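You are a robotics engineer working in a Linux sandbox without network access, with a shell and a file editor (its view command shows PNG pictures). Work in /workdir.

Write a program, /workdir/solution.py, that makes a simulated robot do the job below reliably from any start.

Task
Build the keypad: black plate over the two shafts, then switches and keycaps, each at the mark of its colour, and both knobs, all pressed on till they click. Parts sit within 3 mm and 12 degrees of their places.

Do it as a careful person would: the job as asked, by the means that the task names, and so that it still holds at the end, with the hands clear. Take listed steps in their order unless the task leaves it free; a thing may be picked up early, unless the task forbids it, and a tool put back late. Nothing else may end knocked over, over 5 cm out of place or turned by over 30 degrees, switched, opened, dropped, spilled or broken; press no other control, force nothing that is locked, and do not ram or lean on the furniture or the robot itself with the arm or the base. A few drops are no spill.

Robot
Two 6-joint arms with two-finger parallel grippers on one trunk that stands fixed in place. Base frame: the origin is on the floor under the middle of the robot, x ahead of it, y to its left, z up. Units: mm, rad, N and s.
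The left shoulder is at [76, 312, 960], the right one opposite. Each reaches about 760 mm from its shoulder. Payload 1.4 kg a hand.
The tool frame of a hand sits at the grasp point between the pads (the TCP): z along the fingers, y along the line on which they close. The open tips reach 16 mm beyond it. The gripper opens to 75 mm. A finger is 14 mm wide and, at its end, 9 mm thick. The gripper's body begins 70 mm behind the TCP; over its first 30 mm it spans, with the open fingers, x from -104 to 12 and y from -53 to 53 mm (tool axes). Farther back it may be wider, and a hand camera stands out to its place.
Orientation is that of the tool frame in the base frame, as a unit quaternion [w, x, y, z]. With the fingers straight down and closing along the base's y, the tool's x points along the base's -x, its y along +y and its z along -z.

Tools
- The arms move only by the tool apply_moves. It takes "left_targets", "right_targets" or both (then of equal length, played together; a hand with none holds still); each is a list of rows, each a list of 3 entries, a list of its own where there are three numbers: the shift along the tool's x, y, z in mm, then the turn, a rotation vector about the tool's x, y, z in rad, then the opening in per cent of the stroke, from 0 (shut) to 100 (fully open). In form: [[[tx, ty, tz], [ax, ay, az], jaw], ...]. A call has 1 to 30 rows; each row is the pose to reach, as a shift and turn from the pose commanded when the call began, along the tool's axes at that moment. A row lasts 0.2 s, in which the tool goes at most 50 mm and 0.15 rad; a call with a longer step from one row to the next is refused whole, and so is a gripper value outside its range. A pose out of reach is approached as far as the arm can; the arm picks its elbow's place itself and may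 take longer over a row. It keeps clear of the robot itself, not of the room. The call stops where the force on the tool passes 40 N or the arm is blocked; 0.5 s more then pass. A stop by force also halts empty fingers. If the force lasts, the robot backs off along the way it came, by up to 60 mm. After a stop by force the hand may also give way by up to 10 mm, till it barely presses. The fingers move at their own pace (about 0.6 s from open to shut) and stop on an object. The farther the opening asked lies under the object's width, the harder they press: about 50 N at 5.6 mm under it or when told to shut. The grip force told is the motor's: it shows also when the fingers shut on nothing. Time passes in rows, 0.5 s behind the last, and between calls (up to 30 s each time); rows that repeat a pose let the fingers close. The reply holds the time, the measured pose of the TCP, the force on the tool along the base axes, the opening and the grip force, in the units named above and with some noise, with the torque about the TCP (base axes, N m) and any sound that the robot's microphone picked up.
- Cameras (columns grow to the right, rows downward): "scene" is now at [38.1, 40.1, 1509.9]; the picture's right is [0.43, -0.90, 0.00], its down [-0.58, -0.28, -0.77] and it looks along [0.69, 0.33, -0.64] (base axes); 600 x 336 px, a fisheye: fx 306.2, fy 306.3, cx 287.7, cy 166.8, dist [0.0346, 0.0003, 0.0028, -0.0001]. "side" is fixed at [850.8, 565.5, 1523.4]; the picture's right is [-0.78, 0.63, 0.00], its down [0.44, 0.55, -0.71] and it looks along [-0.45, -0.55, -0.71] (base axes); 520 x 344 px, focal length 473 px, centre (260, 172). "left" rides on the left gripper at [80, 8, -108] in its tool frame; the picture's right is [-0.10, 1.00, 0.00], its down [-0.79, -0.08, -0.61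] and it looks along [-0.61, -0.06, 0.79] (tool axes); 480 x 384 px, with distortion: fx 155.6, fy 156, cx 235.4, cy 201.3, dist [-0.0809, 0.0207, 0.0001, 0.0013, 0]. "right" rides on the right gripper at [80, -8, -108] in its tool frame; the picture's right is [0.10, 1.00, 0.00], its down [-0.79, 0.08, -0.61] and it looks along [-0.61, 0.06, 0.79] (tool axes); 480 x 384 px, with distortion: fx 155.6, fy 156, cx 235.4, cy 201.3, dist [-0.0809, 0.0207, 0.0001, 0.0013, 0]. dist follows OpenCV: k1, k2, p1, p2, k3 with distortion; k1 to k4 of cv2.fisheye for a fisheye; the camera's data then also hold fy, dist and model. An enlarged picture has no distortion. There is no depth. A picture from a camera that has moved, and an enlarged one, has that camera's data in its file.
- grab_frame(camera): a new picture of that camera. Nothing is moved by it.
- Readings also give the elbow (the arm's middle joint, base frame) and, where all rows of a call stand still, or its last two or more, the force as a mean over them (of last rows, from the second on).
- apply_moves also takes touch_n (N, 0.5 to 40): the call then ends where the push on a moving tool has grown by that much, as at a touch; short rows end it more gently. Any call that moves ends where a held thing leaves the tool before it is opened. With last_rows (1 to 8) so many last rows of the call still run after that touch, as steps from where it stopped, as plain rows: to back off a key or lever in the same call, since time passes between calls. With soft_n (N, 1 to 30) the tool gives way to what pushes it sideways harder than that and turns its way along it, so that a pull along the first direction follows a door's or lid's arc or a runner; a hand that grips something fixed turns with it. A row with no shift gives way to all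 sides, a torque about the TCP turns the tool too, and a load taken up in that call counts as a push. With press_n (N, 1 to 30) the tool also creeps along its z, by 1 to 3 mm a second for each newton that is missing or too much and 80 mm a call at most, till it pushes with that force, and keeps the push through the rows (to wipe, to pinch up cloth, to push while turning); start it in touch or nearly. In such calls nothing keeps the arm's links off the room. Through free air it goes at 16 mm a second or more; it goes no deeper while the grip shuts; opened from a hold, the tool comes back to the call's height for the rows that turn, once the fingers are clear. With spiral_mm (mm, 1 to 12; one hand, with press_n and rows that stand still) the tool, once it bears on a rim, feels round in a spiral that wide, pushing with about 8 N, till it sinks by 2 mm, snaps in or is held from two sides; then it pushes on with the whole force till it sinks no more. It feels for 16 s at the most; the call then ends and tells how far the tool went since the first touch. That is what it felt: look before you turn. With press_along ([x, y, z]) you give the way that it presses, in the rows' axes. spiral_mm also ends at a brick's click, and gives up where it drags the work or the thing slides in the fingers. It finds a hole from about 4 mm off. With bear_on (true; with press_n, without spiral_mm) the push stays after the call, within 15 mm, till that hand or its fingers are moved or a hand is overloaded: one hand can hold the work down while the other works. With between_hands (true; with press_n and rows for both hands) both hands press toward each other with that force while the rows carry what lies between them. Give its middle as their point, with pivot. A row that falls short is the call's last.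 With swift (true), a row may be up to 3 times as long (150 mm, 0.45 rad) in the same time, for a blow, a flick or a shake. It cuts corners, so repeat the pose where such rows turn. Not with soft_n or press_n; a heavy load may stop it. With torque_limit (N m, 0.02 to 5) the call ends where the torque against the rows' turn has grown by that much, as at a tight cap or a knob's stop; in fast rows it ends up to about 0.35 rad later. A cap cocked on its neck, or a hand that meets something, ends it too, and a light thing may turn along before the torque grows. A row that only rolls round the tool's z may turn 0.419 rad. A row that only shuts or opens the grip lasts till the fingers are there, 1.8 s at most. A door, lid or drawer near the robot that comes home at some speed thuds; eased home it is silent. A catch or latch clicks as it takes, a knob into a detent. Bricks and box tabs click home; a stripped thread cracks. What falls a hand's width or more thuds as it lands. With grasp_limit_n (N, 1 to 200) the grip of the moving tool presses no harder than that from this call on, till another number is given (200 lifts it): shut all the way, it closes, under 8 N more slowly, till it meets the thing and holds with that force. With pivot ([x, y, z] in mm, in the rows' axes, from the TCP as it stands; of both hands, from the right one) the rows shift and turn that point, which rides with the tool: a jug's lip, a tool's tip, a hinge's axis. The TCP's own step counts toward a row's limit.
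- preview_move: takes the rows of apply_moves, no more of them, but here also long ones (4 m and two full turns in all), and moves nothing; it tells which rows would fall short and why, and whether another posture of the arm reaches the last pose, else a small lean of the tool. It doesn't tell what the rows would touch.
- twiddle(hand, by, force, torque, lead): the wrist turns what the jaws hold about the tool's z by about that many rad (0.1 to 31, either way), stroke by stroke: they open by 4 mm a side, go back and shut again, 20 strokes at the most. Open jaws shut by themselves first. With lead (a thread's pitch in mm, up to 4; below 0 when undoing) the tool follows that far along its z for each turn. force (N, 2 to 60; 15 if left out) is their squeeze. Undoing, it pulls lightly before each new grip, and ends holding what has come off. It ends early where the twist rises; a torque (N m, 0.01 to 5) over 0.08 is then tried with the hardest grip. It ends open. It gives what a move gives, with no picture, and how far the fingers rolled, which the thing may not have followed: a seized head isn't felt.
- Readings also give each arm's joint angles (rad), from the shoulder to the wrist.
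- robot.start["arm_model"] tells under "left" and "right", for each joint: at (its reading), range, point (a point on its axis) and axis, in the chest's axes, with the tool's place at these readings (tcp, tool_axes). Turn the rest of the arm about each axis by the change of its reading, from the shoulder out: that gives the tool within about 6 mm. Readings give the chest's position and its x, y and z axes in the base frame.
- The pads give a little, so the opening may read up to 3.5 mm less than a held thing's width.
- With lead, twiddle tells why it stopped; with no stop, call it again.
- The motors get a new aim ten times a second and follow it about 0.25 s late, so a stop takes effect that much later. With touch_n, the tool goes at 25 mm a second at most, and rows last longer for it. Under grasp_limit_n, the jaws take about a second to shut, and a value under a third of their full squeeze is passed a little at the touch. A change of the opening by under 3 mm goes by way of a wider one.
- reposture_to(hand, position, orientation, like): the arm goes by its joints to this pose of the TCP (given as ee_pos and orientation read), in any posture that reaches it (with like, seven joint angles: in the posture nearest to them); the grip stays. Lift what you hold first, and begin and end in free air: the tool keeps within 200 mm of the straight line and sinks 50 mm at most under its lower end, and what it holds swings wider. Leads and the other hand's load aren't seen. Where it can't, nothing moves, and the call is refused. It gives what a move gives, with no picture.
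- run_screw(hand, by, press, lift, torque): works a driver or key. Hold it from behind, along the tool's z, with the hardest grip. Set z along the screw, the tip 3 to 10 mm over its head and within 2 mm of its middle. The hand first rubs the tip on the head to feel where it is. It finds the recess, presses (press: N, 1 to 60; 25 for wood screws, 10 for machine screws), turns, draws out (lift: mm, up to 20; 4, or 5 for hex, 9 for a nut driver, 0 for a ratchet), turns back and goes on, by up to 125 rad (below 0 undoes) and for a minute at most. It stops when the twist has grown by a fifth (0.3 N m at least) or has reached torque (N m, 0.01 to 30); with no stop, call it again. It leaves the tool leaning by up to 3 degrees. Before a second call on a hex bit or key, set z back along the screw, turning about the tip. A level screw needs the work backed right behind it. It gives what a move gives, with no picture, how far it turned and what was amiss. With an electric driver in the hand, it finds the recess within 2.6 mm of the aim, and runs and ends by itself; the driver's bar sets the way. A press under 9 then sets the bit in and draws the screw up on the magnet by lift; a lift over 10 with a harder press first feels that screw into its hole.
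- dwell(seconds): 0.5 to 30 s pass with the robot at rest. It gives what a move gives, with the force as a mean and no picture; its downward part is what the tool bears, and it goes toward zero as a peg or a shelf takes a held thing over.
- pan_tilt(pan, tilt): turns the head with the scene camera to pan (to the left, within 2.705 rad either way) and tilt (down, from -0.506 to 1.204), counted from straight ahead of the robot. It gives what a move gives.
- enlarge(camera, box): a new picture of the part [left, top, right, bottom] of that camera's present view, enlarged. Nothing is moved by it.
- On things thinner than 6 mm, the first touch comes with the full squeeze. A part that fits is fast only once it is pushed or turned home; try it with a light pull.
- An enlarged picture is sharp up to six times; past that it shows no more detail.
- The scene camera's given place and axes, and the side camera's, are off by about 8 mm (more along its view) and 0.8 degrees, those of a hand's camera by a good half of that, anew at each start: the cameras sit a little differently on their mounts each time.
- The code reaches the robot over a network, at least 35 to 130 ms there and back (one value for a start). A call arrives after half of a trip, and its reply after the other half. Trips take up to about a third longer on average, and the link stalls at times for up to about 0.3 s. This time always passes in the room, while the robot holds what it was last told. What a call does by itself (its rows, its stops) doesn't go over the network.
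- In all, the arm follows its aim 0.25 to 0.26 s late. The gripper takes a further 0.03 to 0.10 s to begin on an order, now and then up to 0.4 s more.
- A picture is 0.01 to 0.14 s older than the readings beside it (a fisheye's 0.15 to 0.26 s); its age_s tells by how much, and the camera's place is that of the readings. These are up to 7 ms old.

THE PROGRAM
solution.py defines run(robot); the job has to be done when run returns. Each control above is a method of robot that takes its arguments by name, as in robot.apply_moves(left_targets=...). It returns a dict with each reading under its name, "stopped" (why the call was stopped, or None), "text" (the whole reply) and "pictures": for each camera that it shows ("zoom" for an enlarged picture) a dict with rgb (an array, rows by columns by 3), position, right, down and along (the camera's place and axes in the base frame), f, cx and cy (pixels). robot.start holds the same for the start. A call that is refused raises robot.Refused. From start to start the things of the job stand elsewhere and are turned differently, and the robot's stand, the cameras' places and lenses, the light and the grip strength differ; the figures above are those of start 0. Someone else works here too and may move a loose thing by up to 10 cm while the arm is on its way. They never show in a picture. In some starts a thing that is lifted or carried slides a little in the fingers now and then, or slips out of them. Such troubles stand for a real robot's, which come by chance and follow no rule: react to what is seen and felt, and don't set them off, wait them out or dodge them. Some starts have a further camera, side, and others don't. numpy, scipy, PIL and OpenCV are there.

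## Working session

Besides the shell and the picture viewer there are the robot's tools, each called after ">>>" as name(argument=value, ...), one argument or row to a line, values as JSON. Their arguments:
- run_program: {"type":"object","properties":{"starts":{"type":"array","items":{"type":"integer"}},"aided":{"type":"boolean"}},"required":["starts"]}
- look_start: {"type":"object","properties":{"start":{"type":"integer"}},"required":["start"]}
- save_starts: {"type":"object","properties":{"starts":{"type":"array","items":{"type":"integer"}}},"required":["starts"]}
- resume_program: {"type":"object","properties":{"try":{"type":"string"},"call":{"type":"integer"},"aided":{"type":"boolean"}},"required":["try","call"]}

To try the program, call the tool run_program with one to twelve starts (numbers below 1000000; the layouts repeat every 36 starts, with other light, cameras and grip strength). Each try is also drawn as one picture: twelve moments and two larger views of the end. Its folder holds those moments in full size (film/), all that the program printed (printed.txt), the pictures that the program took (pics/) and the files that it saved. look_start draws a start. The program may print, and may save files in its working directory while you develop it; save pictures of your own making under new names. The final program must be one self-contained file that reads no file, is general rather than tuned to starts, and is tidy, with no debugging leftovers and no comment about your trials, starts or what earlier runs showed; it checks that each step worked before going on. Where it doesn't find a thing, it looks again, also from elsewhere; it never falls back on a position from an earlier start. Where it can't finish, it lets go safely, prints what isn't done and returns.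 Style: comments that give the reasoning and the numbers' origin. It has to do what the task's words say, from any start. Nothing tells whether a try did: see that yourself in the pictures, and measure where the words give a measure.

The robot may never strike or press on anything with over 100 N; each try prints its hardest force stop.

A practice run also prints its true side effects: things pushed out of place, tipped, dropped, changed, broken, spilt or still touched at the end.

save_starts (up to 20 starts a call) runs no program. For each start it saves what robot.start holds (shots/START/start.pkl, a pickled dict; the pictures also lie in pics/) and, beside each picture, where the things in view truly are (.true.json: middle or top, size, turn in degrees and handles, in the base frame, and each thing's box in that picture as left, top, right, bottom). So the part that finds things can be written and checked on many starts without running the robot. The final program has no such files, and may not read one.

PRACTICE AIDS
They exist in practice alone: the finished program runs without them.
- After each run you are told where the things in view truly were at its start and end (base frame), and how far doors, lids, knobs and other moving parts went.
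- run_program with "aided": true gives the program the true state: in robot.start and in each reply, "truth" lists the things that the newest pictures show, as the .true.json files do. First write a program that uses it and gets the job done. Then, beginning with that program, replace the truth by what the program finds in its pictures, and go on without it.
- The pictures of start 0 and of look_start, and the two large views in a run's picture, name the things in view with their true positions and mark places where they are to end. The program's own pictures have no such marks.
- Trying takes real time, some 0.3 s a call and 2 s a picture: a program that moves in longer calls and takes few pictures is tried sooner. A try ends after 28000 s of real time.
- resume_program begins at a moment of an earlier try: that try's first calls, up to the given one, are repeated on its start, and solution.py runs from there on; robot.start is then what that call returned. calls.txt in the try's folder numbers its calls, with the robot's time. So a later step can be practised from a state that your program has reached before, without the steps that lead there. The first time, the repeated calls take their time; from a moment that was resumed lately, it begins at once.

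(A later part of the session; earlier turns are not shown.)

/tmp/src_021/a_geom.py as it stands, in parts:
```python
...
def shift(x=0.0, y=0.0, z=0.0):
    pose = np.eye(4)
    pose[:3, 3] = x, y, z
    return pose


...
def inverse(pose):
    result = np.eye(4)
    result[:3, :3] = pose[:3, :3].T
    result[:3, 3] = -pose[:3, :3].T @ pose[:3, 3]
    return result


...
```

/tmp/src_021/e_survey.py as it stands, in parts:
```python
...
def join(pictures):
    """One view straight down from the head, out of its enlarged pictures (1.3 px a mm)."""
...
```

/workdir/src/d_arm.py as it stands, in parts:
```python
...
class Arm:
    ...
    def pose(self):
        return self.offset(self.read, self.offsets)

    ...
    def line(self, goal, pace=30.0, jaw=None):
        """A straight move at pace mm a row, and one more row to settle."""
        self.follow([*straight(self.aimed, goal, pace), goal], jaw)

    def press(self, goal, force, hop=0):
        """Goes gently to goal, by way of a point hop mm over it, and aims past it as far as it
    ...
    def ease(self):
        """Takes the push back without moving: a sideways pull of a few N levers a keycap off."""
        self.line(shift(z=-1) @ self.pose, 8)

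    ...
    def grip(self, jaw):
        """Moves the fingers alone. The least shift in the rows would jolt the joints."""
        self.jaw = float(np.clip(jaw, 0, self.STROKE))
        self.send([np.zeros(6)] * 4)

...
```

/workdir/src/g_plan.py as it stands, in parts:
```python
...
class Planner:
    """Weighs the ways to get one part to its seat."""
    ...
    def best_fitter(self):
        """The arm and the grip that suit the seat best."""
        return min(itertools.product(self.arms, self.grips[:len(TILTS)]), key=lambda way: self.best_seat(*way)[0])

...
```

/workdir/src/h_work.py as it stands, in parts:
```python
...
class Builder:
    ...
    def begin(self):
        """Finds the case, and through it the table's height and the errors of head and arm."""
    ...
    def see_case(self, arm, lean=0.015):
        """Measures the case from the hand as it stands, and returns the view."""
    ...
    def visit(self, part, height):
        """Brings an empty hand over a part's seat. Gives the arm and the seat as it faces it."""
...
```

```bash
cd /workdir && cat src/a_geom.py src/b_shapes.py; cat dev/dbg.py
```

```text
"""Builds the keypad: plate, four switches, four keycaps and two knobs, in that order.

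The head camera finds the things to about a centimetre. All finer work goes by the
camera on the hand: wire models of the parts are fitted to the edges in its pictures,
so a held part and its seat are measured in one frame, whatever the motors read.

Poses are 4 x 4 matrices; lengths are in mm, angles in rad, forces in N.
"""
import functools
import itertools

import cv2
import numpy as np
from scipy.ndimage import map_coordinates
from scipy.optimize import least_squares
from scipy.spatial import ConvexHull
from scipy.spatial.transform import Rotation

DEG = np.pi / 180
UP = np.array([0.0, 0.0, 1.0])


class Setback(Exception):
    """A step did not work out; the caller looks again and tries anew."""


# ------------------------------------------------------------------ poses

def shift(x=0.0, y=0.0, z=0.0):
    pose = np.eye(4)
    pose[:3, 3] = x, y, z
    return pose


def turn(axis, angle):
    i, j = {"x": (1, 2), "y": (2, 0), "z": (0, 1)}[axis]
    pose = np.eye(4)
    pose[i, i] = pose[j, j] = np.cos(angle)
    pose[j, i], pose[i, j] = np.sin(angle), -np.sin(angle)
    return pose


def from_vector(vector):
    """The pose of a rotation vector and a shift, given as six numbers."""
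    pose = shift(*vector[3:])
    pose[:3, :3] = Rotation.from_rotvec(vector[:3]).as_matrix()
    return pose


def to_vector(pose):
    return np.r_[Rotation.from_matrix(pose[:3, :3]).as_rotvec(), pose[:3, 3]]


def inverse(pose):
    result = np.eye(4)
    result[:3, :3] = pose[:3, :3].T
    result[:3, 3] = -pose[:3, :3].T @ pose[:3, 3]
    return result


def carry(pose, points):
    return np.asarray(points, float) @ pose[:3, :3].T + pose[:3, 3]


def unit(vectors):
    return vectors / (np.linalg.norm(vectors, axis=-1, keepdims=True) + 1e-12)


def wrap(angle, period=2 * np.pi):
    return (angle + period / 2) % period - period / 2


def yaw_of(pose):
    return np.arctan2(pose[1, 0], pose[0, 0])


def lean_of(pose):
    return np.arccos(np.clip(pose[2, 2], -1, 1))


def upright(position, yaw):
    return shift(*position) @ turn("z", yaw)


def level_off(pose):
    return upright(pose[:3, 3], yaw_of(pose))


def distance(first, second):
    """Between two poses, seen from above."""
    return np.linalg.norm(first[:2, 3] - second[:2, 3])


def straight(start, goal, pace):
    """Poses on the straight way to goal, pace mm and 0.1 rad apart at the most."""
    way = to_vector(inverse(start) @ goal)
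    count = int(np.ceil(max(np.linalg.norm(way[3:]) / pace, np.linalg.norm(way[:3]) / 0.1, 1e-3)))
    return [start @ from_vector(way * part) for part in np.linspace(0, 1, count + 1)[1:]]


def box_corners(low, high):
    return np.array(list(itertools.product(*zip(low, high))), float)


# ------------------------------------------------------------------ the things

COLOURS = ("red", "yellow", "green", "blue")

# Sizes as measured in enlarged pictures. The case's frame lies in its top face, in the
# middle of the row of sockets; a part's frame lies in the middle of its underside.
CASE_HEIGHT = 20.0
CASE_LOW, CASE_HIGH = (-98.0, -40.0, -CASE_HEIGHT), (98.0, 26.0, 0.0)
SOCKET_X = (-42.0, -14.0, 14.0, 42.0)
SHAFT_X = (-76.0, 76.0)
MARK_Y = -29.0
COLLAR = 4.5


class Shape:
    """Convex blocks, and points along their edges at which pictures are searched."""

    def __init__(self, glossy=False):
        self.glossy = glossy
        self.blocks, self.paints, self.corners = [], [], np.zeros((0, 3))
        self.samples = []
        self._edges = None

    def block(self, corners, paint):
        planes = np.unique(ConvexHull(corners).equations.round(6), axis=0)
        self.blocks.append(planes)
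        self.paints.append(paint)
        self.corners = np.vstack([self.corners, corners])
        return self

    def edge(self, start, end, normals, paint, step):
        """An edge of the last block. It counts where just one of its two faces shows."""
        start, end = np.array(start, float), np.array(end, float)
        count = max(1, round(np.linalg.norm(end - start) / step))
        for part in (np.arange(count) + 0.7) / (count + 0.4):
            self.samples.append((start + part * (end - start), unit(end - start), *normals,
                                 paint, len(self.blocks) - 1))

    def stack(self, levels, paint, step=1.5, x=0.0, sides=4, rims=None, ridge=False):
        """A block through level outlines (z, half length[, half width]), square or round.
        With ridge, the top's rim also counts where the wall under it shows."""
        angles = (np.arange(sides) + 0.5) * 2 * np.pi / sides
        outline = np.c_[np.cos(angles), np.sin(angles)] * (np.sqrt(2) if sides == 4 else 1)
        rings = np.array([np.c_[outline * half + (x, 0), np.full(sides, z)] for z, *half in levels])
        self.block(rings.reshape(-1, 3), paint)
        if step is None:
            return self
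        onward = np.roll(rings, -1, axis=1)
        walls = unit(np.cross((onward - rings)[:-1], rings[1:] - rings[:-1]))
        faces = [np.tile(-UP, (sides, 1)), *walls, np.tile(UP, (sides, 1))]
        for k, i in itertools.product(range(len(rings)), range(sides)):
            if rims is None or k in rims:
                self.edge(rings[k, i], onward[k, i], (faces[k][i], faces[k + 1][i]), paint, step)
            if k < len(walls):
                self.edge(rings[k, i], rings[k + 1, i], (walls[k, i - 1], walls[k, i]), paint, step)
            elif ridge:
                self.edge(rings[k, i], onward[k, i], (faces[k][i] - 0.3 * UP, -UP), "any", step)
        return self

    def patch(self, outline, paint, step, brink=False):
        """A painted area, anticlockwise, on top of the last block. At the block's brink an edge
        does not count where its wall shows as a thin strip, whose foot could be taken for it."""
        for start, end in zip(outline, np.roll(outline, -1, axis=0)):
            outward = unit(np.cross(end - start, UP))
            self.edge(start, end, (UP, outward if brink else 0.01 * outward - UP), paint, step)
            if brink:
                self.edge(start, end, (outward - 0.3 * UP, -UP), paint, step)
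        return self

    @property
    def edges(self):
        if self._edges is None:
            self._edges = [np.array(column) for column in zip(*self.samples)]
        return self._edges


def rectangle(x, y, length, width, z=0.0):
    signs = np.array([(-1, -1), (1, -1), (1, 1), (-1, 1)])
    return np.c_[signs * (length / 2, width / 2) + (x, y), np.full(4, z)]


def circle(radius, z, count=36):
    angles = np.arange(count) * 2 * np.pi / count
    return np.c_[radius * np.cos(angles), radius * np.sin(angles), np.full(count, z)]


@functools.cache
def case_shape(order, marks_only=False):
    shape = Shape().block(box_corners(CASE_LOW, CASE_HIGH), "body")
    for x, colour in zip(SOCKET_X, order):
        shape.patch(rectangle(x, MARK_Y, 19.9, 13.3, 0.3), colour, 3)
    if not marks_only:
        shape.patch(rectangle(0, -7, 196, 66), "pale", 4, brink=True)
    for x in SHAFT_X:
        shape.stack([(0.1, 4.5), (COLLAR, 4.5), (16, 3)], "steel", None, x, 8)
    return shape


def plate_shape():
    # Its sides mirror what is near, so only the top's rims count.
    shape = Shape().stack([(0, 91.85, 17.85), (3.7, 91.85, 17.85)], "dark", 3, rims=(1,))
    for x in SOCKET_X:
        shape.patch(rectangle(x, 0, 14.8, 14.8, 3.7), "any", 2)
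    return shape


def switch_shape(colour):
    shape = Shape(glossy=True).stack([(-0.2, 5.8), (1.5, 6.87), (7, 6.87)], "dark", rims=(0, 1))
    shape.stack([(7, 7.72), (13.8, 7.72), (15.4, 6.35)], colour)
    shape.stack([(15.4, 3.55), (17.3, 3.55)], "pale")
    return shape.stack([(17.3, 2.2), (20, 2.2), (21.25, 1.45)], "pale", rims=(1, 2))


def keycap_shape(colour):
    return Shape(glossy=True).stack([(0, 8.97), (6.6, 9.0), (10.9, 7.35)], colour, ridge=True)


def knob_shape():
    # Its fluted side mirrors the table, so only the top counts.
    shape = Shape().stack([(0, 11), (15, 11), (16, 10.45)], "steel", None, sides=12)
    return shape.patch(circle(10.45, 16), "pale", 2)


class Part:
    """A part, its place on the case, and where it was last seen."""

    # width: between the pads.  turns: how many ways round it fits (24 stands for any).
    # low: of the pads over its underside; a switch's plate level is 6.5 mm up its side.
    # middle: the height of its painted patch.  depth: of its underside over the case's top
    # when home.  rim: the same when it has missed and stands on a shaft, plate or stem.
    KINDS = {
        # kind:   width, turns, low, middle, depth, rim
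        "plate":  (36.0, 2, 0.0, 3.7, 0.0, 16.0),
        "switch": (15.5, 4, 8.0, 11.0, -2.5, 4.0),
        "keycap": (18.0, 4, 1.0, 5.4, 14.5, 18.75),
        "knob":   (22.0, 24, 4.0, 16.0, 5.0, 16.0),
    }

    def __init__(self, kind, x, paint, shape):
        self.kind, self.paint, self.shape = kind, paint, shape
        self.name = f"{paint} {kind}" if paint in COLOURS else kind
        self.width, self.turns, self.low, self.middle, depth, rim = self.KINDS[kind]
        self.seat, self.entry = shift(x, 0, depth), rim - depth
        self.top = shape.corners[:, 2].max()
        self.pose = None
        # Whether it was let go in its seat, was heard to catch there, and was then seen to be home.
        self.placed = self.clicked = self.home = False

    def turned(self, pose):
        """The poses in which the part looks and fits the same."""
        return [pose @ turn("z", 2 * np.pi * k / self.turns) for k in range(self.turns)]

    def nearest(self, pose, other):
        """Of those poses, the one that is turned most like the other."""
        if self.kind == "knob":
            return pose @ turn("z", yaw_of(inverse(pose) @ other))
        return max(self.turned(pose), key=lambda option: np.trace(inverse(option) @ other))


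def keypad_parts(order):
    """The parts in the order of fitting."""
    return [Part("plate", 0, "dark", plate_shape()),
            *(Part("switch", x, colour, switch_shape(colour)) for x, colour in zip(SOCKET_X, order)),
            *(Part("keycap", x, colour, keycap_shape(colour)) for x, colour in zip(SOCKET_X, order)),
            *(Part("knob", x, "pale", knob_shape()) for x in SHAFT_X)]


# The pads are 14 mm wide and end 16 mm beyond the TCP. The hand's camera shows the fingers
# tapering to a tip 1.8 mm thick at (8, 12) in the tool's x and z; the far edge slopes.
PAD_HALF, PAD_END, PAD_THICK = 7.0, 16.0, 9.0
TIP_X, TIP_Z = 8.0, 11.9


@functools.cache
def finger_shape(opening):
    shape = Shape()
    sections = [(TIP_Z, -3.5, 1.8), (-14.6, -26, 6.4), (-49, -68, 21.5)]
    front = np.array([1.0, 0, 0])
    for side, pair in itertools.product((-1, 1), zip(sections, sections[1:])):
        shape.block(np.vstack([box_corners((back, side * opening / 2, z),
                                           (TIP_X, side * (opening / 2 + thick), z))
                               for z, back, thick in pair]), "dark")
        start, end = (np.array([TIP_X, side * (opening / 2 + thick), z]) for z, _, thick in pair)
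        shape.edge(start, end + (0 if start[2] == TIP_Z else 0.6) * (start - end),
                   (front, unit(side * np.cross(front, end - start))), "dark", 1.5)
        if start[2] == TIP_Z:
            shape.edge(start - (0, side * 1.6, 0), start - (0, side * 0.5, 0), (front, UP), "dark", 0.25)
    return shape


import pickle, time
np.set_printoptions(precision=2, suppress=True, linewidth=200)
_count = {"n": 0, "img": 0}
def log(*a, end="\n"):
    if not a[0].startswith("     miss") and _count.get("open"): print(file=open("log.txt", "a"))
    _count["open"] = end == ""
    a = [round(float(x), 2) if isinstance(x, (float, np.floating)) else x for x in a]
    print(*a, end=end, file=open("log.txt", "a"))
def remarks(r):
    print(r["text"], "\n", file=open("texts.txt", "a"))
    ex = {a: b for a, b in r.items() if not any(a.endswith(e) for e in ("_pos", "orientation", "_force", "torque", "width", "angles", "elbow", "position", "axes", "tilt", "truth", "pictures", "text", "clock", "mean force", "z of")) and b is not None}
    return f"t={r['clock']} " + (str(ex) if ex else "")
def pv(T):
    v = to_vector(T); return f"{v[3:]} {v[:3] / DEG}"
def sketch(view, shape, pose, others=(), txt="", sc=1):
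    im = cv2.resize(view.rgb.clip(0, 255).astype(np.uint8)[..., ::-1], None, fx=sc, fy=sc, interpolation=cv2.INTER_CUBIC); im = (255 * (im / 255) ** .75).astype(np.uint8)
    P, N, S, D = find_edges(shape, pose, view, others, .7)
    W = carry(pose, P); m = ((W - view.eye) * N).sum(1)
    for w, n, mm, d in zip(W, N, m, D):
        u = (view.pixels(w) + .5) * sc; cv2.circle(im, tuple(u.astype(int).tolist()), 1, (255, 255, 0), -1)
        if d > .3:
            u = (view.pixels(w - n * mm) + .5) * sc; cv2.circle(im, tuple(u.astype(int).tolist()), 1, (255, 0, 255) if abs(mm) > .3 else (0, 255, 0), -1)
    cv2.putText(im, txt, (2, 14), 0, .55, (255, 255, 255), 1)
    _count["img"] += 1
    cv2.imwrite("fit_%03d.jpg" % _count["img"], im)
    return _count["img"]
def keep(name, x):
    with open(name + ".pkl", "ab") as f: pickle.dump(x, f)
def show_map(bench, view):
    im = view.rgb.clip(0, 255).astype(np.uint8)[..., ::-1].copy()
    m = bench.clutter[1] < -1.5; im[m] = im[m] // 2 + np.array([100, 0, 100], np.uint8)
    for p in bench.parts:
        if p.pose is not None and not p.home:
            u = view.pixels(p.pose[:3, 3]).astype(int).tolist(); cv2.putText(im, p.name, (u[0] + 12, u[1]), 0, .6, (255, 255, 255), 1); cv2.circle(im, tuple(u), 2, (0, 255, 255), -1)
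    _count["img"] += 1
    cv2.imwrite("fit_%03d.jpg" % _count["img"], im[100:, 100:-100]); log("map", _count["img"])

def _named(make):
    def made(*a):
        shape = make(*a); shape.made = (make.__name__, a); return shape
    return made
case_shape, plate_shape, switch_shape, keycap_shape, knob_shape, finger_shape = map(_named, (case_shape, plate_shape, switch_shape, keycap_shape, knob_shape, finger_shape))
_view_init = View.__init__
def _init(self, picture, pose):
    _view_init(self, picture, pose); self.picture = picture
View.__init__ = _init
def dump(name, view, shape, guess, others):
    p = view.picture
    keep("views", dict(n=_count["img"], name=name, jpg=cv2.imencode(".jpg", p["rgb"][..., ::-1], [1, 97, cv2.IMWRITE_JPEG_SAMPLING_FACTOR, cv2.IMWRITE_JPEG_SAMPLING_FACTOR_444])[1], f=p["f"], cx=p["cx"], cy=p["cy"], pose=view.pose, shape=shape.made, guess=guess, others=[(s.made, T) for s, T in others]))
    return ""
```

```bash
cd /workdir && cat src/c_vision.py src/e_survey.py
```

```text
# ------------------------------------------------------------------ pictures

def ramp(values, low, high):
    return np.clip((values - low) / (high - low), 0, 1)


def likeness(rgb, paint):
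    """How much colours look like a paint; it falls by about 1 across that paint's edge."""
    rgb = np.asarray(rgb, np.float32)
    if paint == "any":
        return 2 * np.log(rgb.mean(-1).clip(0) + 15)
    if paint == "pale":
        # Wood and the four colours all lack one primary, white and steel do not.
        return 1.2 * np.log(rgb.min(-1).clip(0) + 15)
    if paint == "dark":
        # Low for black and for its grey sheen, high for wood even in shadow, and for white.
        return -1.5 * np.log((rgb[..., 0] - 0.6 * rgb[..., 2]).clip(0) + 12)
    hsv = cv2.cvtColor(rgb.reshape(-1, 1, 3).clip(0, 255) / 255, cv2.COLOR_RGB2HSV).reshape(rgb.shape)
    hue, saturation = (hsv[..., 0] + 60) % 360 - 60, hsv[..., 1]
    # Hue outlasts shade and glare. The wood's is 25 to 31 degrees and the warm-lit white's
    # saturation up to 0.32, which sets the bounds for red and yellow.
    rise, fall, least = {"red": ((-30, -15), (19, 12), 0.35), "yellow": ((30, 38), (75, 62), 0.35),
                         "green": ((60, 85), (185, 165), 0.15), "blue": ((180, 200), (270, 250), 0.1)}[paint]
    return (ramp(hue, *rise) * ramp(hue, *fall) * ramp(saturation, least, least + 0.15)
            * ramp(hsv[..., 2], 0.04, 0.1))


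class View:
    """An enlarged (so undistorted) picture and the pose of its camera."""

    def __init__(self, picture, pose):
        self.rgb = cv2.GaussianBlur(picture["rgb"].astype(np.float32), (0, 0), 0.6)
        self.focal = picture["f"]
        self.centre = np.array([picture["cx"], picture["cy"]]) - 0.5
        self.size = np.array(self.rgb.shape[1::-1])
        self.pose = pose
        self.mask = functools.cache(self.paint_mask)

    @property
    def eye(self):
        return self.pose[:3, 3]

    def pixels(self, points):
        local = carry(inverse(self.pose), points)
        return local[..., :2] / np.maximum(local[..., 2:], 1) * self.focal + self.centre

    def shows(self, points, border=0):
        pixels = self.pixels(points)
        return ((pixels >= border) & (pixels <= self.size - 1 - border)).all(-1)

    def on_level(self, pixels, z):
        """Where the rays through these pixels meet the level plane at height z."""
        flat = (np.asarray(pixels, float) - self.centre) / self.focal
        rays = np.concatenate([flat, np.ones(flat.shape[:-1] + (1,))], -1) @ self.pose[:3, :3].T
        return self.eye + rays * (z - self.eye[2]) / np.minimum(rays[..., 2:], -1e-3)

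    def at_height(self, points, z):
        """The points at height z that are seen in line with these."""
        return self.on_level(self.pixels(points), z)

    def colours(self, pixels):
        return np.stack([map_coordinates(self.rgb[..., k], [pixels[..., 1], pixels[..., 0]],
                                         order=1, mode="nearest") for k in range(3)], -1)

    def paint_mask(self, paint):
        if paint in COLOURS:
            return likeness(self.rgb, paint) > 0.6
        # White, steel and black are greys, with a saturation under 0.48; wood's is over 0.55.
        brightest = self.rgb.max(-1)
        grey = (self.rgb.min(-1) > 0.52 * brightest) & ~self.mask("blue") & ~self.mask("green")
        if paint == "pale":
            return grey & (brightest > 0.55 * np.percentile(brightest[::4, ::4], 75))
        return grey & (brightest < 125)

    def painted(self, points, paint):
        """The share of these points at which the picture shows that paint."""
        columns, rows = self.pixels(points).round().astype(int).clip(0, self.size - 1).T
        return self.mask(paint)[rows, columns].mean()

    def blobs(self, paint, z, least, most):
        """The patches of a paint that span least to most mm2 at height z: their middles,
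        with x along their length."""
        mask = cv2.morphologyEx(self.mask(paint).astype(np.uint8), cv2.MORPH_OPEN, np.ones((3, 3)))
        found = []
        for contour in cv2.findContours(mask, cv2.RETR_LIST, cv2.CHAIN_APPROX_SIMPLE)[0]:
            hull = cv2.convexHull(contour)
            moments = cv2.moments(hull)
            if moments["m00"] < 12 or cv2.contourArea(contour, oriented=True) > 0:
                continue
            point = self.on_level(np.array([moments["m10"], moments["m01"]]) / moments["m00"], z)
            sight = point - self.eye
            depth = sight @ self.pose[:3, 2]
            pixel_area = (depth / self.focal) ** 2 * depth / np.linalg.norm(sight)
            if least < (moments["m00"] + cv2.arcLength(hull, True) / 2) * pixel_area < most:
                centre, sides, angle = cv2.minAreaRect(self.on_level(hull, z)[:, 0, :2].astype(np.float32))
                if max(sides) > 100:
                    # Perspective draws a long patch's centroid toward the camera.
                    point[:2] = centre
                found.append(upright(point, (angle + 90 * (sides[1] > sides[0])) * DEG))
        return found


def crossings(planes, starts, ways):
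    """The stretch (first, last) of each line start + t * way that lies in a convex block."""
    heights = starts @ planes[:, :3].T + planes[:, 3]
    slopes = ways @ planes[:, :3].T
    times = -heights / np.where(abs(slopes) < 1e-9, 1e-9, slopes)
    entering = slopes < -1e-9
    return np.where(entering, times, -np.inf).max(1), np.where(entering, np.inf, times).min(1)


def in_sight(points, eye, others):
    """Which of the points none of the other shapes hides."""
    clear = np.ones(len(points), bool)
    for shape, pose in others:
        starts = carry(inverse(pose), points)
        ways = unit(carry(inverse(pose), eye) - starts)
        for planes in shape.blocks:
            enter, leave = crossings(planes, starts, ways)
            clear &= leave < np.maximum(enter, 1.0)
    return clear


def outline(shape, pose, view, others):
    """The shape's edge points that the view should show, and the outward direction at each."""
    points, tangents, first, second, paints, owners = shape.edges
    eye = carry(inverse(pose), view.eye)
    sights = unit(eye - points)
    chosen = np.flatnonzero((((sights * first).sum(1) > 0) != ((sights * second).sum(1) > 0))
                            & view.shows(carry(pose, points), 4))
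    outward = unit(np.cross(tangents[chosen], sights[chosen]))
    outward *= np.sign((outward * (first + second)[chosen]).sum(1))[:, None]
    clear = np.ones(len(chosen), bool)
    for other, other_pose in [(shape, pose), *others]:
        relative = inverse(other_pose) @ pose
        for side in (-0.7, 0.7):
            starts = carry(relative, points[chosen] + side * outward)
            ways = unit(carry(relative, eye) - starts)
            for k, (planes, paint) in enumerate(zip(other.blocks, other.paints)):
                enter, leave = crossings(planes, starts, ways)
                hit = (enter < leave) & ~((other_pose is pose) & (owners[chosen] == k))
                # Hidden behind that block, or lost against it for having the same paint.
                clear &= ~(hit & ((leave > 1.0) | ((side > 0) & (paints[chosen] == paint))))
    return chosen[clear], outward[clear]


def find_edges(shape, pose, view, others, reach):
    """Seeks each outline point's edge within reach (mm) across it.

    Gives the points (shape's frame), the normals of the planes through the camera and the
    edges found (base frame), each point's mm per pixel, and how distinct its edge is."""
    chosen, outward = outline(shape, pose, view, others)
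    points, tangents, paints = shape.edges[0][chosen], shape.edges[1][chosen], shape.edges[4][chosen]
    if not len(chosen):
        return points, points, np.zeros(0), np.zeros(0)
    pixels = view.pixels(carry(pose, points))
    along = unit(view.pixels(carry(pose, points + 0.1 * tangents)) - pixels)
    across = along[:, ::-1] * (1, -1)
    across *= np.sign((across * (view.pixels(carry(pose, points + 0.1 * outward)) - pixels)).sum(1))[:, None]
    scales = (carry(pose, points) - view.eye) @ view.pose[:3, 2] / view.focal
    limits = np.maximum(reach / scales, 2.0)
    steps = np.arange(-np.ceil(limits.max()) - 4, np.ceil(limits.max()) + 4.1, 0.5)
    lines = pixels[:, None] + across[:, None] * steps[:, None]
    profiles = np.mean([view.colours(lines + k * along[:, None]) for k in (-1.5, 0, 1.5)], 0)
    likes = np.zeros(profiles.shape[:2])
    for paint in set(paints):
        likes[paints == paint] = likeness(profiles[paints == paint], paint)
    falls, middles = likes[:, 4:-12] - likes[:, 12:-4], steps[8:-8]
    falls[paints == "any"] = abs(falls[paints == "any"])
    if shape.glossy:
        # A face that mirrors something loses its paint; then any sharp change counts, but less.
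        logs = np.log(profiles.clip(0) + 15)
        change = np.linalg.norm(logs[:, 4:-12] - logs[:, 12:-4], axis=-1)
        falls = np.where(falls > -0.2, np.maximum(falls, 0.55 * np.tanh(1.8 * change - 0.15)), falls)
    nearness = 1 - 0.4 * (middles / limits[:, None]) ** 2
    best = np.where(nearness >= 0.6, np.tanh(1.3 * falls) * nearness, -9).argmax(1)
    rows = np.arange(len(best))[:, None]
    # The edge lies where the colour changes fastest; that is free of the paints' thresholds.
    window = best[:, None] + 8 + np.arange(-4, 5)
    contrast = unit(profiles[rows, window[:, :1] - 1] - profiles[rows, window[:, -1:] + 1])
    slopes = ((profiles[rows, window - 1] - profiles[rows, window + 1]) * contrast).sum(-1)
    weights = (slopes - 0.5 * slopes.max(1, keepdims=True)).clip(1e-6)
    found = pixels + across * ((steps[window] * weights).sum(1) / weights.sum(1))[:, None]
    rays = np.c_[(found - view.centre) / view.focal, np.ones(len(found))]
    normals = unit(np.cross(rays, np.c_[along, np.zeros(len(found))])) @ view.pose[:3, :3].T
    return points, normals, scales, ramp(falls[rows[:, 0], best], 0.12, 0.45)


def track(shape, guess, views, others, spread, reaches):
    """Fits a shape's pose to the views' edges, searching ever more narrowly.

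    spread is how far the guess may be off (three turns, three shifts, in the shape's frame).
    Gives the pose and the share of the outline that then lies on edges."""
    pose, share = guess, 0.0
    stiffness = 1 / np.asarray(spread, float) ** 2
    for reach in reaches:
        found = [find_edges(shape, pose, view, others, reach) for view in views]
        points, normals, scales, distinct = (np.concatenate(column) for column in zip(*found))
        if len(points) < 8:
            return pose, 0.0
        eyes = np.concatenate([np.tile(view.eye, (len(edges[0]), 1)) for view, edges in zip(views, found)])
        # Neighbouring points err alike, so each is trusted to 0.25 mm or a pixel only.
        noise = np.hypot(0.25, scales)
        for _ in range(5):
            misses = ((carry(pose, points) - eyes) * normals).sum(1)
            local = normals @ pose[:3, :3]
            slopes = np.c_[np.cross(points, local), local]
            weights = distinct / noise ** 2 / (1 + (misses / np.maximum(reach / 3, 0.7 * scales)) ** 2)
            step = np.linalg.solve(slopes.T * weights @ slopes + np.diag(stiffness),
                                   -slopes.T @ (weights * misses) - stiffness * to_vector(inverse(guess) @ pose))
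            pose = pose @ from_vector(step)
        share = np.mean(distinct * (abs(misses) < np.maximum(0.35, scales)))
    return pose, share



# ------------------------------------------------------------------ finding the things

def join(pictures):
    """One view straight down from the head, out of its enlarged pictures (1.3 px a mm)."""
    pose = shift(*pictures[0]["position"]) @ turn("z", -np.pi / 2) @ turn("x", np.pi)
    size, whole = (2000, 1060), {"f": 950.0, "cx": 1000.0, "cy": 1120.0}
    total, weight = 0.0, 1e-6

    def matrix(lens):
        return np.array([[lens["f"], 0, lens["cx"] - 0.5], [0, lens["f"], lens["cy"] - 0.5], [0, 0, 1]])

    for picture in pictures:
        warp = matrix(picture) @ camera_pose(picture)[:3, :3].T @ pose[:3, :3] @ np.linalg.inv(matrix(whole))
        rows, columns = (np.minimum(np.arange(n), np.arange(n)[::-1]) for n in picture["rgb"].shape[:2])
        layers = np.dstack([picture["rgb"], np.minimum.outer(rows, columns)]).astype(np.float32)
        layers = cv2.warpPerspective(layers, warp, size, flags=cv2.INTER_CUBIC | cv2.WARP_INVERSE_MAP)
        inside = layers[..., 3:].clip(0)
        total, weight = total + layers[..., :3] * inside, weight + inside
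    return View({**whole, "rgb": (total / weight).clip(0, 255)}, pose)


def fit_case(view, order, guess, others, lean=0.02):
    """The marks first, since no other edge can be taken for theirs; then the whole outline.
    Where the hand hides most of the marks, the outline alone does better."""
    spread = (lean, lean, 0.05, 8, 8, 8)
    pose, _ = track(case_shape(order, True), guess, [view], others, spread, (9, 5, 2.5))
    fit = track(case_shape(order), pose, [view], others, spread, (2.5, 1.2, 0.6))
    for start in (guess, pose):
        if fit[1] < 0.97:
            other = track(case_shape(order), start, [view], others, spread, (5, 4, 2.5, 1.2, 0.6))
            fit = max(fit, other, key=lambda option: option[1])
    return fit


def find_case(view, z, orders, others=(), lean=0.02):
    """The case's pose and the order of its marks, or None. Any two patches may be marks; their
    spacing gives the distance, so z need only be near. Rows of four and three are tried first."""
    patches = {colour: [blob[:3, 3] for blob in view.blobs(colour, z, 40, 520)] for colour in COLOURS}
    guesses = []
    for order, (i, j) in itertools.product(orders, itertools.combinations(range(4), 2)):
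        for first, second in itertools.product(patches[order[i]], patches[order[j]]):
            way = (second - first) / (SOCKET_X[j] - SOCKET_X[i])
            scale = np.linalg.norm(way)
            if 0.7 < scale < 1.4:
                count = sum(any(np.linalg.norm(first + way * (x - SOCKET_X[i]) - patch) < 5
                                for patch in patches[colour]) for x, colour in zip(SOCKET_X, order))
                pose = upright(view.eye + (first - view.eye) / scale, np.arctan2(way[1], way[0]))
                guesses.append((count + (j - i) / 4, order, pose @ shift(-SOCKET_X[i], -MARK_Y)))
    fits = [(*fit_case(view, order, pose, others, lean), order)
            for _, order, pose in sorted(guesses, key=lambda guess: -guess[0])[:4]]
    pose, share, order = max(fits, key=lambda fit: fit[1], default=(None, 0, None))
    return (pose, order) if share > 0.75 else None


def recognise(view, part, blob, level, others, play=3.0):
    """Fits a part that stands upright, about level high, to a patch of its paint.
    Gives the best pose and the share of the outline that bears it out."""
    point = view.at_height(blob[:3, 3], level + part.middle) - part.middle * UP
    spread = (0.01, 0.01, 0.3, 6, 6, play)
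    yaws = yaw_of(blob) + np.array([0, 30, 60] if part.turns == 4 else [0]) * DEG
    reaches = (8, 5, 3) if part.kind == "plate" else (3, 2)
    fits = [track(part.shape, upright(point, yaw), [view], others, spread, reaches) for yaw in yaws]
    pose, _ = max(fits, key=lambda fit: fit[1])
    pose, share = track(part.shape, pose, [view], others, spread, (1.5, 1, 0.6))
    if part.kind == "knob":
        # A ring has the same rim, but not the same middle.
        share *= 0.4 + 0.6 * view.painted(carry(pose, circle(2, part.middle, 8)), "pale")
    return pose, share


def patches_of(view, part, level):
    least, most = (3000, 9000) if part.kind == "plate" else (90, 750)
    return view.blobs(part.paint, level + part.middle, least, most)
```

```bash
cd /workdir && tail -3 runs/023_start0/calls.txt; grep -n "pop" runs/023_start0/log.txt | cut -c1-220; n=$(grep -n "pop" runs/023_start0/log.txt | head -1 | cut -d: -f1); sed -n "$((n-28)),$((n+8))p" runs/023_start0/log.txt | cut -c1-200; grep -n -i "pop" runs/023_start0/texts.txt | cut -c1-400; cat dev/build.py; ls dev
```

```text
608 886.8 s enlarge
609 890.7 s apply_moves
610 896.5 s apply_moves
539:  call left 4 at [591.32 116.23 812.25] F [-1.9  0.7  1.1] 21.9 t=566.6 {'heard': 'pop, pop'}
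  call left 4 at [586.4  119.77 831.88] F [ 1.7 -0.9  0. ] 17.1 t=546.4      miss [0.13 1.27 3.16] [ 0.31 -0.11 -0.01]
part green keycap [589.67 119.95 814.52] [-0.24 -1.68  3.99] moved [ 0.02  0.06 -0.22] [ 0.05 -1.72  1.97] 0.87 137 
case [588.43 130.46 779.6 ] [ -0.07   0.05 -88.02] 0.94 138 
  call left 4 at [587.44 117.88 823.41] F [-5.6  1.4 -0.3] 17.1 t=548.4      miss [1.28 1.28 0.51] [-0.14 -0.39 -0.42]
case [588.53 129.8  779.79] [ -0.12   0.   -88.12] 0.92 139 
  MISS green keycap [1.25 2.22 7.38] [ 0.14 -0.35  0.65]
  call left 3 at [588.16 115.6  818.54] F [-4.3  2.1 -0.2] 17.1 t=550.0      miss [ 1.88 -0.37 -0.1 ] [-0.04  0.08 -0.07]
case [589.01 129.48 779.85] [ -0.11  -0.04 -88.17] 0.92 140 
  MISS green keycap [1.31 0.25 2.63] [0.14 0.14 0.14]
  call left 3 at [585.85 116.11 818.61] F [ 0.   1.7 -0.7] 17.1 t=551.8      miss [-0.83  0.42 -4.67] [-0.43  0.44 -0.04]
case [589.22 129.21 780.15] [ -0.11  -0.02 -88.16] 0.92 141 
  MISS green keycap [-1.03  0.82  2.22] [0.33 0.59 0.1 ]
  call left 2 at [584.55 115.42 817.49] F [ 5.2 -1.8  0.5] 17.1 t=553.3      miss [-2.37  0.01 -1.57] [-0.15  0.44  0.14]
case [588.9  129.56 780.17] [ -0.09  -0.1  -88.17] 0.91 142 
  MISS green keycap [-2.04  0.1   1.04] [0.16 0.53 0.01]
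  call left 3 at [586.09 114.51 824.09] F [-1.9  1.4 -0.7] 17.1 t=554.9      miss [-0.49 -1.27  0.6 ] [ 0.2 -0.3  0.2]
case [588.83 129.95 780.1 ] [ -0.11  -0.03 -88.14] 0.92 143 
  MISS green keycap [-0.5  -1.31  7.82] [-0.18 -0.22 -0.22]
  call left 3 at [585.45 115.21 817.91] F [ 3.5 -1.3 -0.3] 17.1 t=556.6      miss [-1.09 -0.93 -1.01] [ 0.23 -0.13  0.21]
case [589.03 130.29 780.16] [ -0.04  -0.11 -88.09] 0.92 144 
  MISS green keycap [-1.08 -1.11  1.52] [-0.1   0.04 -0.27]
  call left 8 at [587.92 114.92 812.19] F [-6.3  2.5  0.7] 17.1 t=559.3      miss [ 8.17 -3.16 15.1 ] [ 0.77 -2.12 -0.05]
case [588.38 130.71 779.14] [ -0.08  -0.02 -88.  ] 0.91 145 
  TOUCH green keycap [ 1.52 -1.89  1.22] [-0.12 -0.27 -0.18]
  call left 11 at [589.57 117.22 806.99] F [-5.7  2.4  7.3] 17.1 t=562.6 {'heard': 'snap'}     miss [26.2  -7.34 40.43] [ 2.02 -6.89 -0.56]
case [587.96 131.27 777.62] [ -0.33   0.23 -88.05] 0.9 146 
  ON2 green keycap [ 4.22  0.04 -2.61] [ 0.29 -0.92  0.01] True
  call left 7 at [590.39 117.32 808.98] F [-5.9  0.8 -1.2] 17.1 t=565.0      miss [ 0.58 -0.19  2.95] [-0.   -0.33  0.18]
  call left 4 at [591.32 116.23 812.25] F [-1.9  0.7  1.1] 21.9 t=566.6 {'heard': 'pop, pop'}
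  call left 5 at [579.73 119.58 840.63] F [ 3.7 -1.9  1. ] 21.9 t=568.2      miss [ 1.12 -1.05 -6.65] [0.01 0.47 0.11]
case [588.52 131.21 780.37] [ -0.08   0.02 -88.04] 0.93 147 
part green keycap [589.41 117.53 794.81] [ 0.75 -1.98  1.13] moved [ 0.41  0.29 -0.07] [ 0.76 -2.06 -0.83] 0.89 148 
  CHECK green keycap [ 0.41  0.29 -0.07] [ 0.76 -2.06 -0.83] 0.89 False
plan blue keycap left 28.35 6.05 seat 5.38 [42.   0.  14.5] [ 0.  0. 90.] -3.98 0.0
  call left 2 at [575.58 120.96 853.45] F [ 3.2 -0.7 -0.7] 21.9 t=575.4      miss [ 1.54 -0.65 -1.09] [ 0.12 -0.12 -0.06]
  call left 7 at [520.82 -21.22 859.75] F [-8.6  6.7 -1.3] 27.0 t=577.5      miss [0.29 1.19 5.25] [ 0.46  0.12 -0.28]
  call left 2 at [523.76 -23.05 843.37] F [-7.6  6.7 -0.3] 27.0 t=578.5      miss [0.45 1.29 2.14] [ 0.2  -0.13  0.03]
5062:heard: pop, pop 
import sys,glob,re
# python3 dev/build.py [final] [extra files...]
final='final' in sys.argv
extra=[a for a in sys.argv[1:] if a!='final']
src=''.join(open(f).read() for f in sorted(glob.glob('/workdir/src/[a-y]_*.py')))
if final:
    src=''.join(l for l in src.splitlines(True) if '# DBG' not in l)
else:
    src+=open('/workdir/dev/dbg.py').read()
for e in extra: src+='\n\n'+open(e).read()
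open('/workdir/solution.py','w').write(src)
compile(src,'solution.py','exec')
print(len(src.splitlines()),'lines')
a.png
b.png
base.py
base2.py
build.py
dbg.py
ed.py
kin.py
lg.sh
lib.py
m.py
m_scene.png
m_side.png
mont.py
mosaics.pkl
plot.py
poses.pkl
rp.py
s.sh
t1.py
t10.py
t11.pkl
t11.py
t12.py
t13.py
t14.py
t15.py
t16.py
t17.py
t18.py
t19.py
t2.py
t20.py
t21.py
t22.py
t23.py
t24.py
t25.py
t26.py
t27.py
t3.py
t4.py
t5.py
t6.py
t7.py
t8.py
t9.py
tab.py
util.py
x1.py
x2.py
x3.py
x4.py
x5.py
x6.py
x7.py
```

```bash
cd /workdir && cat dev/x7.py | head -60; ls runs | head -80 | tr '\n' ' '; sed -n 5050,5066p runs/023_start0/texts.txt | cut -c1-200
```

```text
def run(robot):
    B = Builder(robot); B.begin(); bench = B.bench
    arm = next(a for a in B.arms if a.calibrated)
    pl = [t for t in robot.start["truth"] if t["name"] == "black switch plate"]
    if pl and pl[0]["centre"][0] < 200 or not pl and bench.case[0, 3] < 330:
        B.find(bench.plate); P = bench.plate; log("plate", pv(P.pose))
        out = []
        B.travel(arm, hand_pose((300, 420, 900), 70 * DEG, 0), 47)
        for turned in P.turned(P.pose):
            for along in (-60, -30, 0, 30, 60):
                for tilt in (-30, -10, 8, 28, 46):
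                    for lean in (0, 10, 20, -10, -20):
                        hand = turned @ shift(along) @ turn("x", lean * DEG) @ grip_pose(P, tilt * DEG)
                        if arm.strain(hand) == np.inf: continue
                        s = to_vector(inverse(arm.read) @ arm.as_read(hand))
                        r = robot.preview_move(left_targets=[[s[3:].tolist(), s[:3].tolist(), 62]])
                        out.append((hand, r["text"]))
                        log("prev", round(heading_of(hand) / DEG), along, tilt, lean, hand[:3, 3], r["text"].replace("\n", " ")[:150])
        log(str(r))
        keep("prev", out)
        return
    spot = carry(bench.case, (0, -18, 0))
    heading = np.arctan2(*(spot - arm.root)[1::-1]); out = []
    for turned in (0, 50):
        hand = hand_pose((0, 0, 0), heading + turned * DEG, 20 * DEG); hand[:3, 3] = spot - carry(hand, (7, 0, 16))
        if arm.strain(hand) == np.inf: continue
        B.travel(arm, shift(z=20) @ hand, 0); arm.line(shift(z=7) @ hand, 4); arm.line(shift(z=3) @ hand, 4)
        arm.press(shift(z=-4) @ hand, 3)
        G = shift(z=arm.pose[2, 3] - hand[2, 3]) @ hand
        for name, hop, pace, depth, force in (("A", 12, 3, 8, 3), ("B", 12, 3, 14, 0), ("C", 16, 10, 14, 0), ("D", 26, 20, 14, 0), ("E", 16, 10, 8, 3), ("F", 8, 6, 14, 0)):
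            E = []
            for k in range(11):
                top, goal = shift(z=hop) @ G, shift(z=-depth) @ G
                joints = arm.solve(goal)[0]
                levers = np.array([arm.forward(joints + 1e-3 * step)[2, 3] - goal[2, 3] for step in np.eye(6)]) / 1e-3
                aim = arm.forward(joints - force * levers / arm.STIFFNESS)
                arm.follow([*straight(arm.aimed, top, 15), top, *straight(top, goal, pace), *(straight(goal, aim, 4) if force else []), aim], pressing=True)
                E.append(np.r_[carry(arm.pose, (7, 0, 16)) - carry(G, (7, 0, 16)), arm.push])
            E = np.array(E)[1:]; R = turn("z", -heading)[:3, :3]; E[:, :3] = E[:, :3] @ R.T
            print(turned, name, "mean", E.mean(0), "sd", E.std(0))
        arm.ease(); arm.line(shift(z=30) @ G, 10)
002_start1 004_start0 005_start3 006_start17 006_start3 006_start33 007_start3 008_start3 009_start3 010_start3 011_start3 012_start3 013_start3 014_start13 014_start2 015_start115 015_start153 015_start190 015_start230 015_start271 015_start311 015_start349 015_start36 015_start389 015_start431 015_start456 015_start74 016_start3 017_start3 018_start33 018_start34 018_start4 018_start5 018_start6 018_start7 019_start33 019_start34 019_start5 019_start6 020_start5 021_start0 021_start2 021_start34 021_start6 022_start2 022_start34 022_start6 023_start0 023_start2 023_start24 023_start6 right_orientation: [0.047, 0.575, 0.815, -0.055]
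right_wrist_force: [0.5, -0.4, 1.1]
right_mean force: [0.76, -1.11, 0.78]
right_wrist_torque: [0.04, 0.01, -0.03]
right_grip_width: 27.4
right_finger_force: 0.0
right_joint angles: [-1.299, 0.183, 0.0, 1.319, 1.496, 1.597, -0.072]
right_elbow: [77.2, -366.9, 1218.9]
left joints allow a turn about the tool's z of: [2.443, -1.745]
chest position: [-0.0, 0.0, 960.0]
chest axes: [[1.0, 0.0, 0.0], [0.0, 1.0, 0.0], [0.0, 0.0, 1.0]]
head pan, tilt: [0.0, 1.1]
heard: pop, pop 

clock: 568.2
left_ee_pos: [584.6, 113.9, 844.3]
left_orientation: [0.192, -0.017, 0.981, -0.006]
```

```bash
cd /workdir && cat > dev/x8.py <<'EOF'
class Wrap:
    def __init__(self, robot):
        self.r = robot; pics = {}
        for c in ("left", "right"):
            rep = robot.grab_frame(camera=c); pics[c] = rep["pictures"][c]
        self.start = {**rep, "pictures": pics}
    def __getattr__(self, n): return getattr(self.r, n)
def tr(robot, tag):
    rep = robot.grab_frame(camera="scene")
    print(tag, "|", "; ".join(f"{t['name']} {np.round(t.get('centre', t.get('top', [0,0,0])), 1).tolist()}" for t in rep["truth"] if any(k in t["name"] for k in ("keycap", "switch", "case", "knob"))))
def run(robot):
    robot = Wrap(robot)
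    B = Builder(robot); B.begin(); bench = B.bench
    for p in bench.parts: p.placed = p.home = True; p.pose = None
    tr(robot, "start")
    for part in bench.parts[5:9][::-1]:
        arm, seat = B.visit(part, 40)
        pl = Planner(bench, [arm], part, []); _, grip = pl.best_fitter()
        for h in (20, 14, 12):
            B.see_case(arm)
            arm.line(shift(z=h) @ bench.case @ seat @ grip.pose, 6, 21.5)
        for _ in range(3):
            B.see_case(arm)
            arm.line(shift(z=3.5) @ bench.case @ seat @ grip.pose, 4)
            B.see_case(arm)
            e = (inverse(bench.case @ seat @ grip.pose) @ arm.pose)[:3, 3]
            print(part.name, "err", e)
            if abs(e[1]) < 1.2 and abs(e[2]) < 6: break
        arm.grip(0); print(" grip", arm.opening, arm.clicks, arm.pops)
        at = arm.pose
        arm.line(shift(z=8) @ arm.pose, 2); print(" lifted", arm.pose[2, 3] - at[2, 3], arm.force, arm.clicks, arm.pops)
        tr(robot, " up " + part.name)
        arm.line(at, 2); arm.press(at, 3); arm.ease(); print(" down", arm.pose[2, 3] - at[2, 3], arm.force, arm.clicks, arm.pops)
        arm.grip(20.5); print(" open", arm.clicks, arm.pops)
        arm.line(shift(z=35) @ arm.pose, 10)
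        tr(robot, " after " + part.name)
EOF
python3 dev/build.py dev/x8.py
```

```text
1853 lines
```

>>> resume_program(
  try="023_start0",
  call=610,
  aided=true,
)

```text
start 0: the program crashed; ended at 896 s after 2 calls; force stops 0; side effects: none; picture: runs/024_start0/film.png
truly, at the start (base frame, mm): keypad case middle [586.0, 129.0, 778.0], turned -88.0 degrees; black switch plate middle [435.0, 64.0, 774.0], turned -98.0 degrees; red key switch middle [487.0, 219.0, 771.0], turned 105.0 degrees; yellow key switch middle [516.0, 176.0, 771.0], turned -143.0 degrees; green key switch middle [442.0, 195.0, 771.0], turned -37.0 degrees; blue key switch middle [519.0, 290.0, 771.0], turned 125.0 degrees; red keycap middle [439.0, -148.0, 765.0], turned 131.0 degrees; yellow keycap middle [503.0, 18.0, 765.0], turned 168.0 degrees; green keycap middle [540.0, -179.0, 765.0], turned -52.0 degrees; blue keycap middle [536.0, -30.0, 765.0], turned -82.0 degrees; silver knob middle [605.0, -14.0, 768.0], turned -108.0 degrees; silver knob middle [494.0, -64.0, 768.0], turned -87.0 degrees; plate rest middle [435.0, 64.0, 766.0], turned -98.0 degrees
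truly, at the end (base frame, mm): keypad case middle [578.0, 131.0, 778.0], turned -86.0 degrees; black switch plate middle [586.0, 131.0, 782.0], turned -86.0 degrees; red key switch middle [583.0, 173.0, 788.0], turned -177.0 degrees; yellow key switch middle [585.0, 145.0, 788.0], turned -177.0 degrees; green key switch middle [586.0, 117.0, 788.0], turned 3.0 degrees; blue key switch middle [588.0, 89.0, 788.0], turned -176.0 degrees; red keycap middle [583.0, 173.0, 800.0], turned -177.0 degrees; yellow keycap middle [584.0, 157.0, 795.0], turned -177.0 degrees; green keycap middle [586.0, 117.0, 800.0], turned 2.0 degrees; blue keycap middle [588.0, 89.0, 801.0], turned -87.0 degrees; silver knob middle [649.0, 0.0, 768.0], turned 53.0 degrees; silver knob middle [580.0, 207.0, 793.0], turned -105.0 degrees
Traceback (most recent call last):
  File "solution.py", line 1830, in run
    B = Builder(robot); B.begin(); bench = B.bench
  File "solution.py", line 1188, in __init__
    self.arms = [Arm(robot, "left"), Arm(robot, "right")]
                 ~~~^^^^^^^^^^^^^^^
  File "solution.py", line 562, in __init__
    self.root = np.array(robot.start["chest position"]) + (60, 300 * self.side, 0)
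                         ~~~~~~~~~~~^^^^^^^^^^^^^^^^^^
KeyError: 'chest position'
```

```bash
cd /workdir && sed -i 's/self.start = {\*\*rep, "pictures": pics}/self.start = {**robot.start, "pictures": pics}/' dev/x8.py && sed -i 's/for part in bench.parts\[5:9\]\[::-1\]:/for part in [p for p in bench.parts if p.name in ("blue keycap", "green keycap")][::-1]:/' dev/x8.py && python3 dev/build.py dev/x8.py
```

```text
1853 lines
```

>>> resume_program(
  try="023_start0",
  call=610,
  aided=true,
)

```text
start 0: the program ran to its end; ended at 992 s after 70 calls; force stops 0; side effects: none; picture: runs/025_start0/film.png
truly, at the start (base frame, mm): keypad case middle [586.0, 129.0, 778.0], turned -88.0 degrees; black switch plate middle [435.0, 64.0, 774.0], turned -98.0 degrees; red key switch middle [487.0, 219.0, 771.0], turned 105.0 degrees; yellow key switch middle [516.0, 176.0, 771.0], turned -143.0 degrees; green key switch middle [442.0, 195.0, 771.0], turned -37.0 degrees; blue key switch middle [519.0, 290.0, 771.0], turned 125.0 degrees; red keycap middle [439.0, -148.0, 765.0], turned 131.0 degrees; yellow keycap middle [503.0, 18.0, 765.0], turned 168.0 degrees; green keycap middle [540.0, -179.0, 765.0], turned -52.0 degrees; blue keycap middle [536.0, -30.0, 765.0], turned -82.0 degrees; silver knob middle [605.0, -14.0, 768.0], turned -108.0 degrees; silver knob middle [494.0, -64.0, 768.0], turned -87.0 degrees; plate rest middle [435.0, 64.0, 766.0], turned -98.0 degrees
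truly, at the end (base frame, mm): keypad case middle [578.0, 131.0, 778.0], turned -86.0 degrees; black switch plate middle [585.0, 132.0, 782.0], turned -86.0 degrees; red key switch middle [582.0, 174.0, 788.0], turned -177.0 degrees; yellow key switch middle [584.0, 146.0, 788.0], turned -177.0 degrees; green key switch middle [586.0, 118.0, 788.0], turned 3.0 degrees; blue key switch middle [587.0, 90.0, 788.0], turned -176.0 degrees; red keycap middle [582.0, 174.0, 800.0], turned -177.0 degrees; yellow keycap middle [583.0, 158.0, 795.0], turned -177.0 degrees; green keycap middle [586.0, 118.0, 800.0], turned 1.0 degrees; blue keycap middle [588.0, 90.0, 801.0], turned -79.0 degrees; silver knob middle [649.0, 0.0, 768.0], turned 53.0 degrees; silver knob middle [580.0, 208.0, 793.0], turned -105.0 degrees; folded glasses middle [678.0, 120.0, 781.0], turned -86.0 degrees; plate rest middle [437.0, 62.0, 766.0], turned -99.0 degrees; power bank middle [765.0, 20.0, 772.0], turned -90.0 degrees; glasses case middle [730.0, 300.0, 780.0], turned -80.0 degrees
0]; silver knob [649.0, 0.0, 768.0]; silver knob [580.0, 207.0, 793.0]; glasses case [730.0, 300.0, 780.0]
blue keycap err [ 0.54 -1.02 -5.88]
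 grip 16.6 0 0
 lifted 5.168094091360899 [-10.1    2.2    0.3   -0.04  -0.02  -0.02] 0 0
 up blue keycap | keypad case [578.0, 131.0, 778.0]; black switch plate [586.0, 131.0, 782.0]; red key switch [583.0, 173.0, 788.0]; yellow key switch [585.0, 145.0, 788.0]; green key switch [586.0, 117.0, 788.0]; blue key switch [588.0, 89.0, 788.0]; red keycap [583.0, 173.0, 800.0]; yellow keycap [584.0, 157.0, 795.0]; green keycap [586.0, 117.0, 800.0]; blue keycap [589.0, 89.0, 807.0]; silver knob [649.0, 0.0, 768.0]; silver knob [580.0, 207.0, 793.0]; glasses case [730.0, 300.0, 780.0]
 down -0.6952022428448572 [-1.1   0.4   0.5  -0.02  0.01  0.06] 0 0
 open 0 0
 after blue keycap | keypad case [578.0, 131.0, 778.0]; black switch plate [586.0, 131.0, 782.0]; red key switch [583.0, 173.0, 788.0]; yellow key switch [585.0, 145.0, 788.0]; green key switch [586.0, 117.0, 788.0]; blue key switch [588.0, 89.0, 788.0]; red keycap [583.0, 173.0, 800.0]; yellow keycap [584.0, 157.0, 795.0]; green keycap [586.0, 117.0, 800.0]; blue keycap [588.0, 89.0, 801.0]; silver knob [649.0, 0.0, 768.0]; silver knob [580.0, 207.0, 793.0]; glasses case [730.0, 300.0, 780.0]
green keycap err [ 1.09  0.   -4.01]
 grip 16.4 0 0
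 lifted 0.5141113303599241 [-2.3  -0.6  -4.   -0.12 -0.02 -0.01] 0 0
 up green keycap | keypad case [578.0, 131.0, 778.0]; black switch plate [585.0, 131.0, 782.0]; red key switch [583.0, 173.0, 788.0]; yellow key switch [584.0, 145.0, 788.0]; green key switch [586.0, 117.0, 788.0]; blue key switch [588.0, 89.0, 788.0]; red keycap [583.0, 173.0, 800.0]; yellow keycap [584.0, 157.0, 795.0]; green keycap [586.0, 117.0, 800.0]; blue keycap [588.0, 90.0, 801.0]; silver knob [649.0, 0.0, 768.0]; silver knob [580.0, 207.0, 793.0]; glasses case [730.0, 300.0, 780.0]
 down 0.5705424397227716 [-5.5  -0.3  -2.3  -0.13 -0.05  0.04] 0 0
 open 0 0
 after green keycap | keypad case [578.0, 131.0, 778.0]; black switch plate [585.0, 132.0, 782.0]; red key switch [582.0, 174.0, 788.0]; yellow key switch [584.0, 146.0, 788.0]; green key switch [586.0, 118.0, 788.0]; blue key switch [587.0, 90.0, 788.0]; red keycap [582.0, 174.0, 800.0]; yellow keycap [583.0, 158.0, 795.0]; green keycap [586.0, 118.0, 800.0]; blue keycap [588.0, 90.0, 801.0]; silver knob [649.0, 0.0, 768.0]; silver knob [580.0, 208.0, 793.0]; glasses case [730.0, 300.0, 780.0]
```

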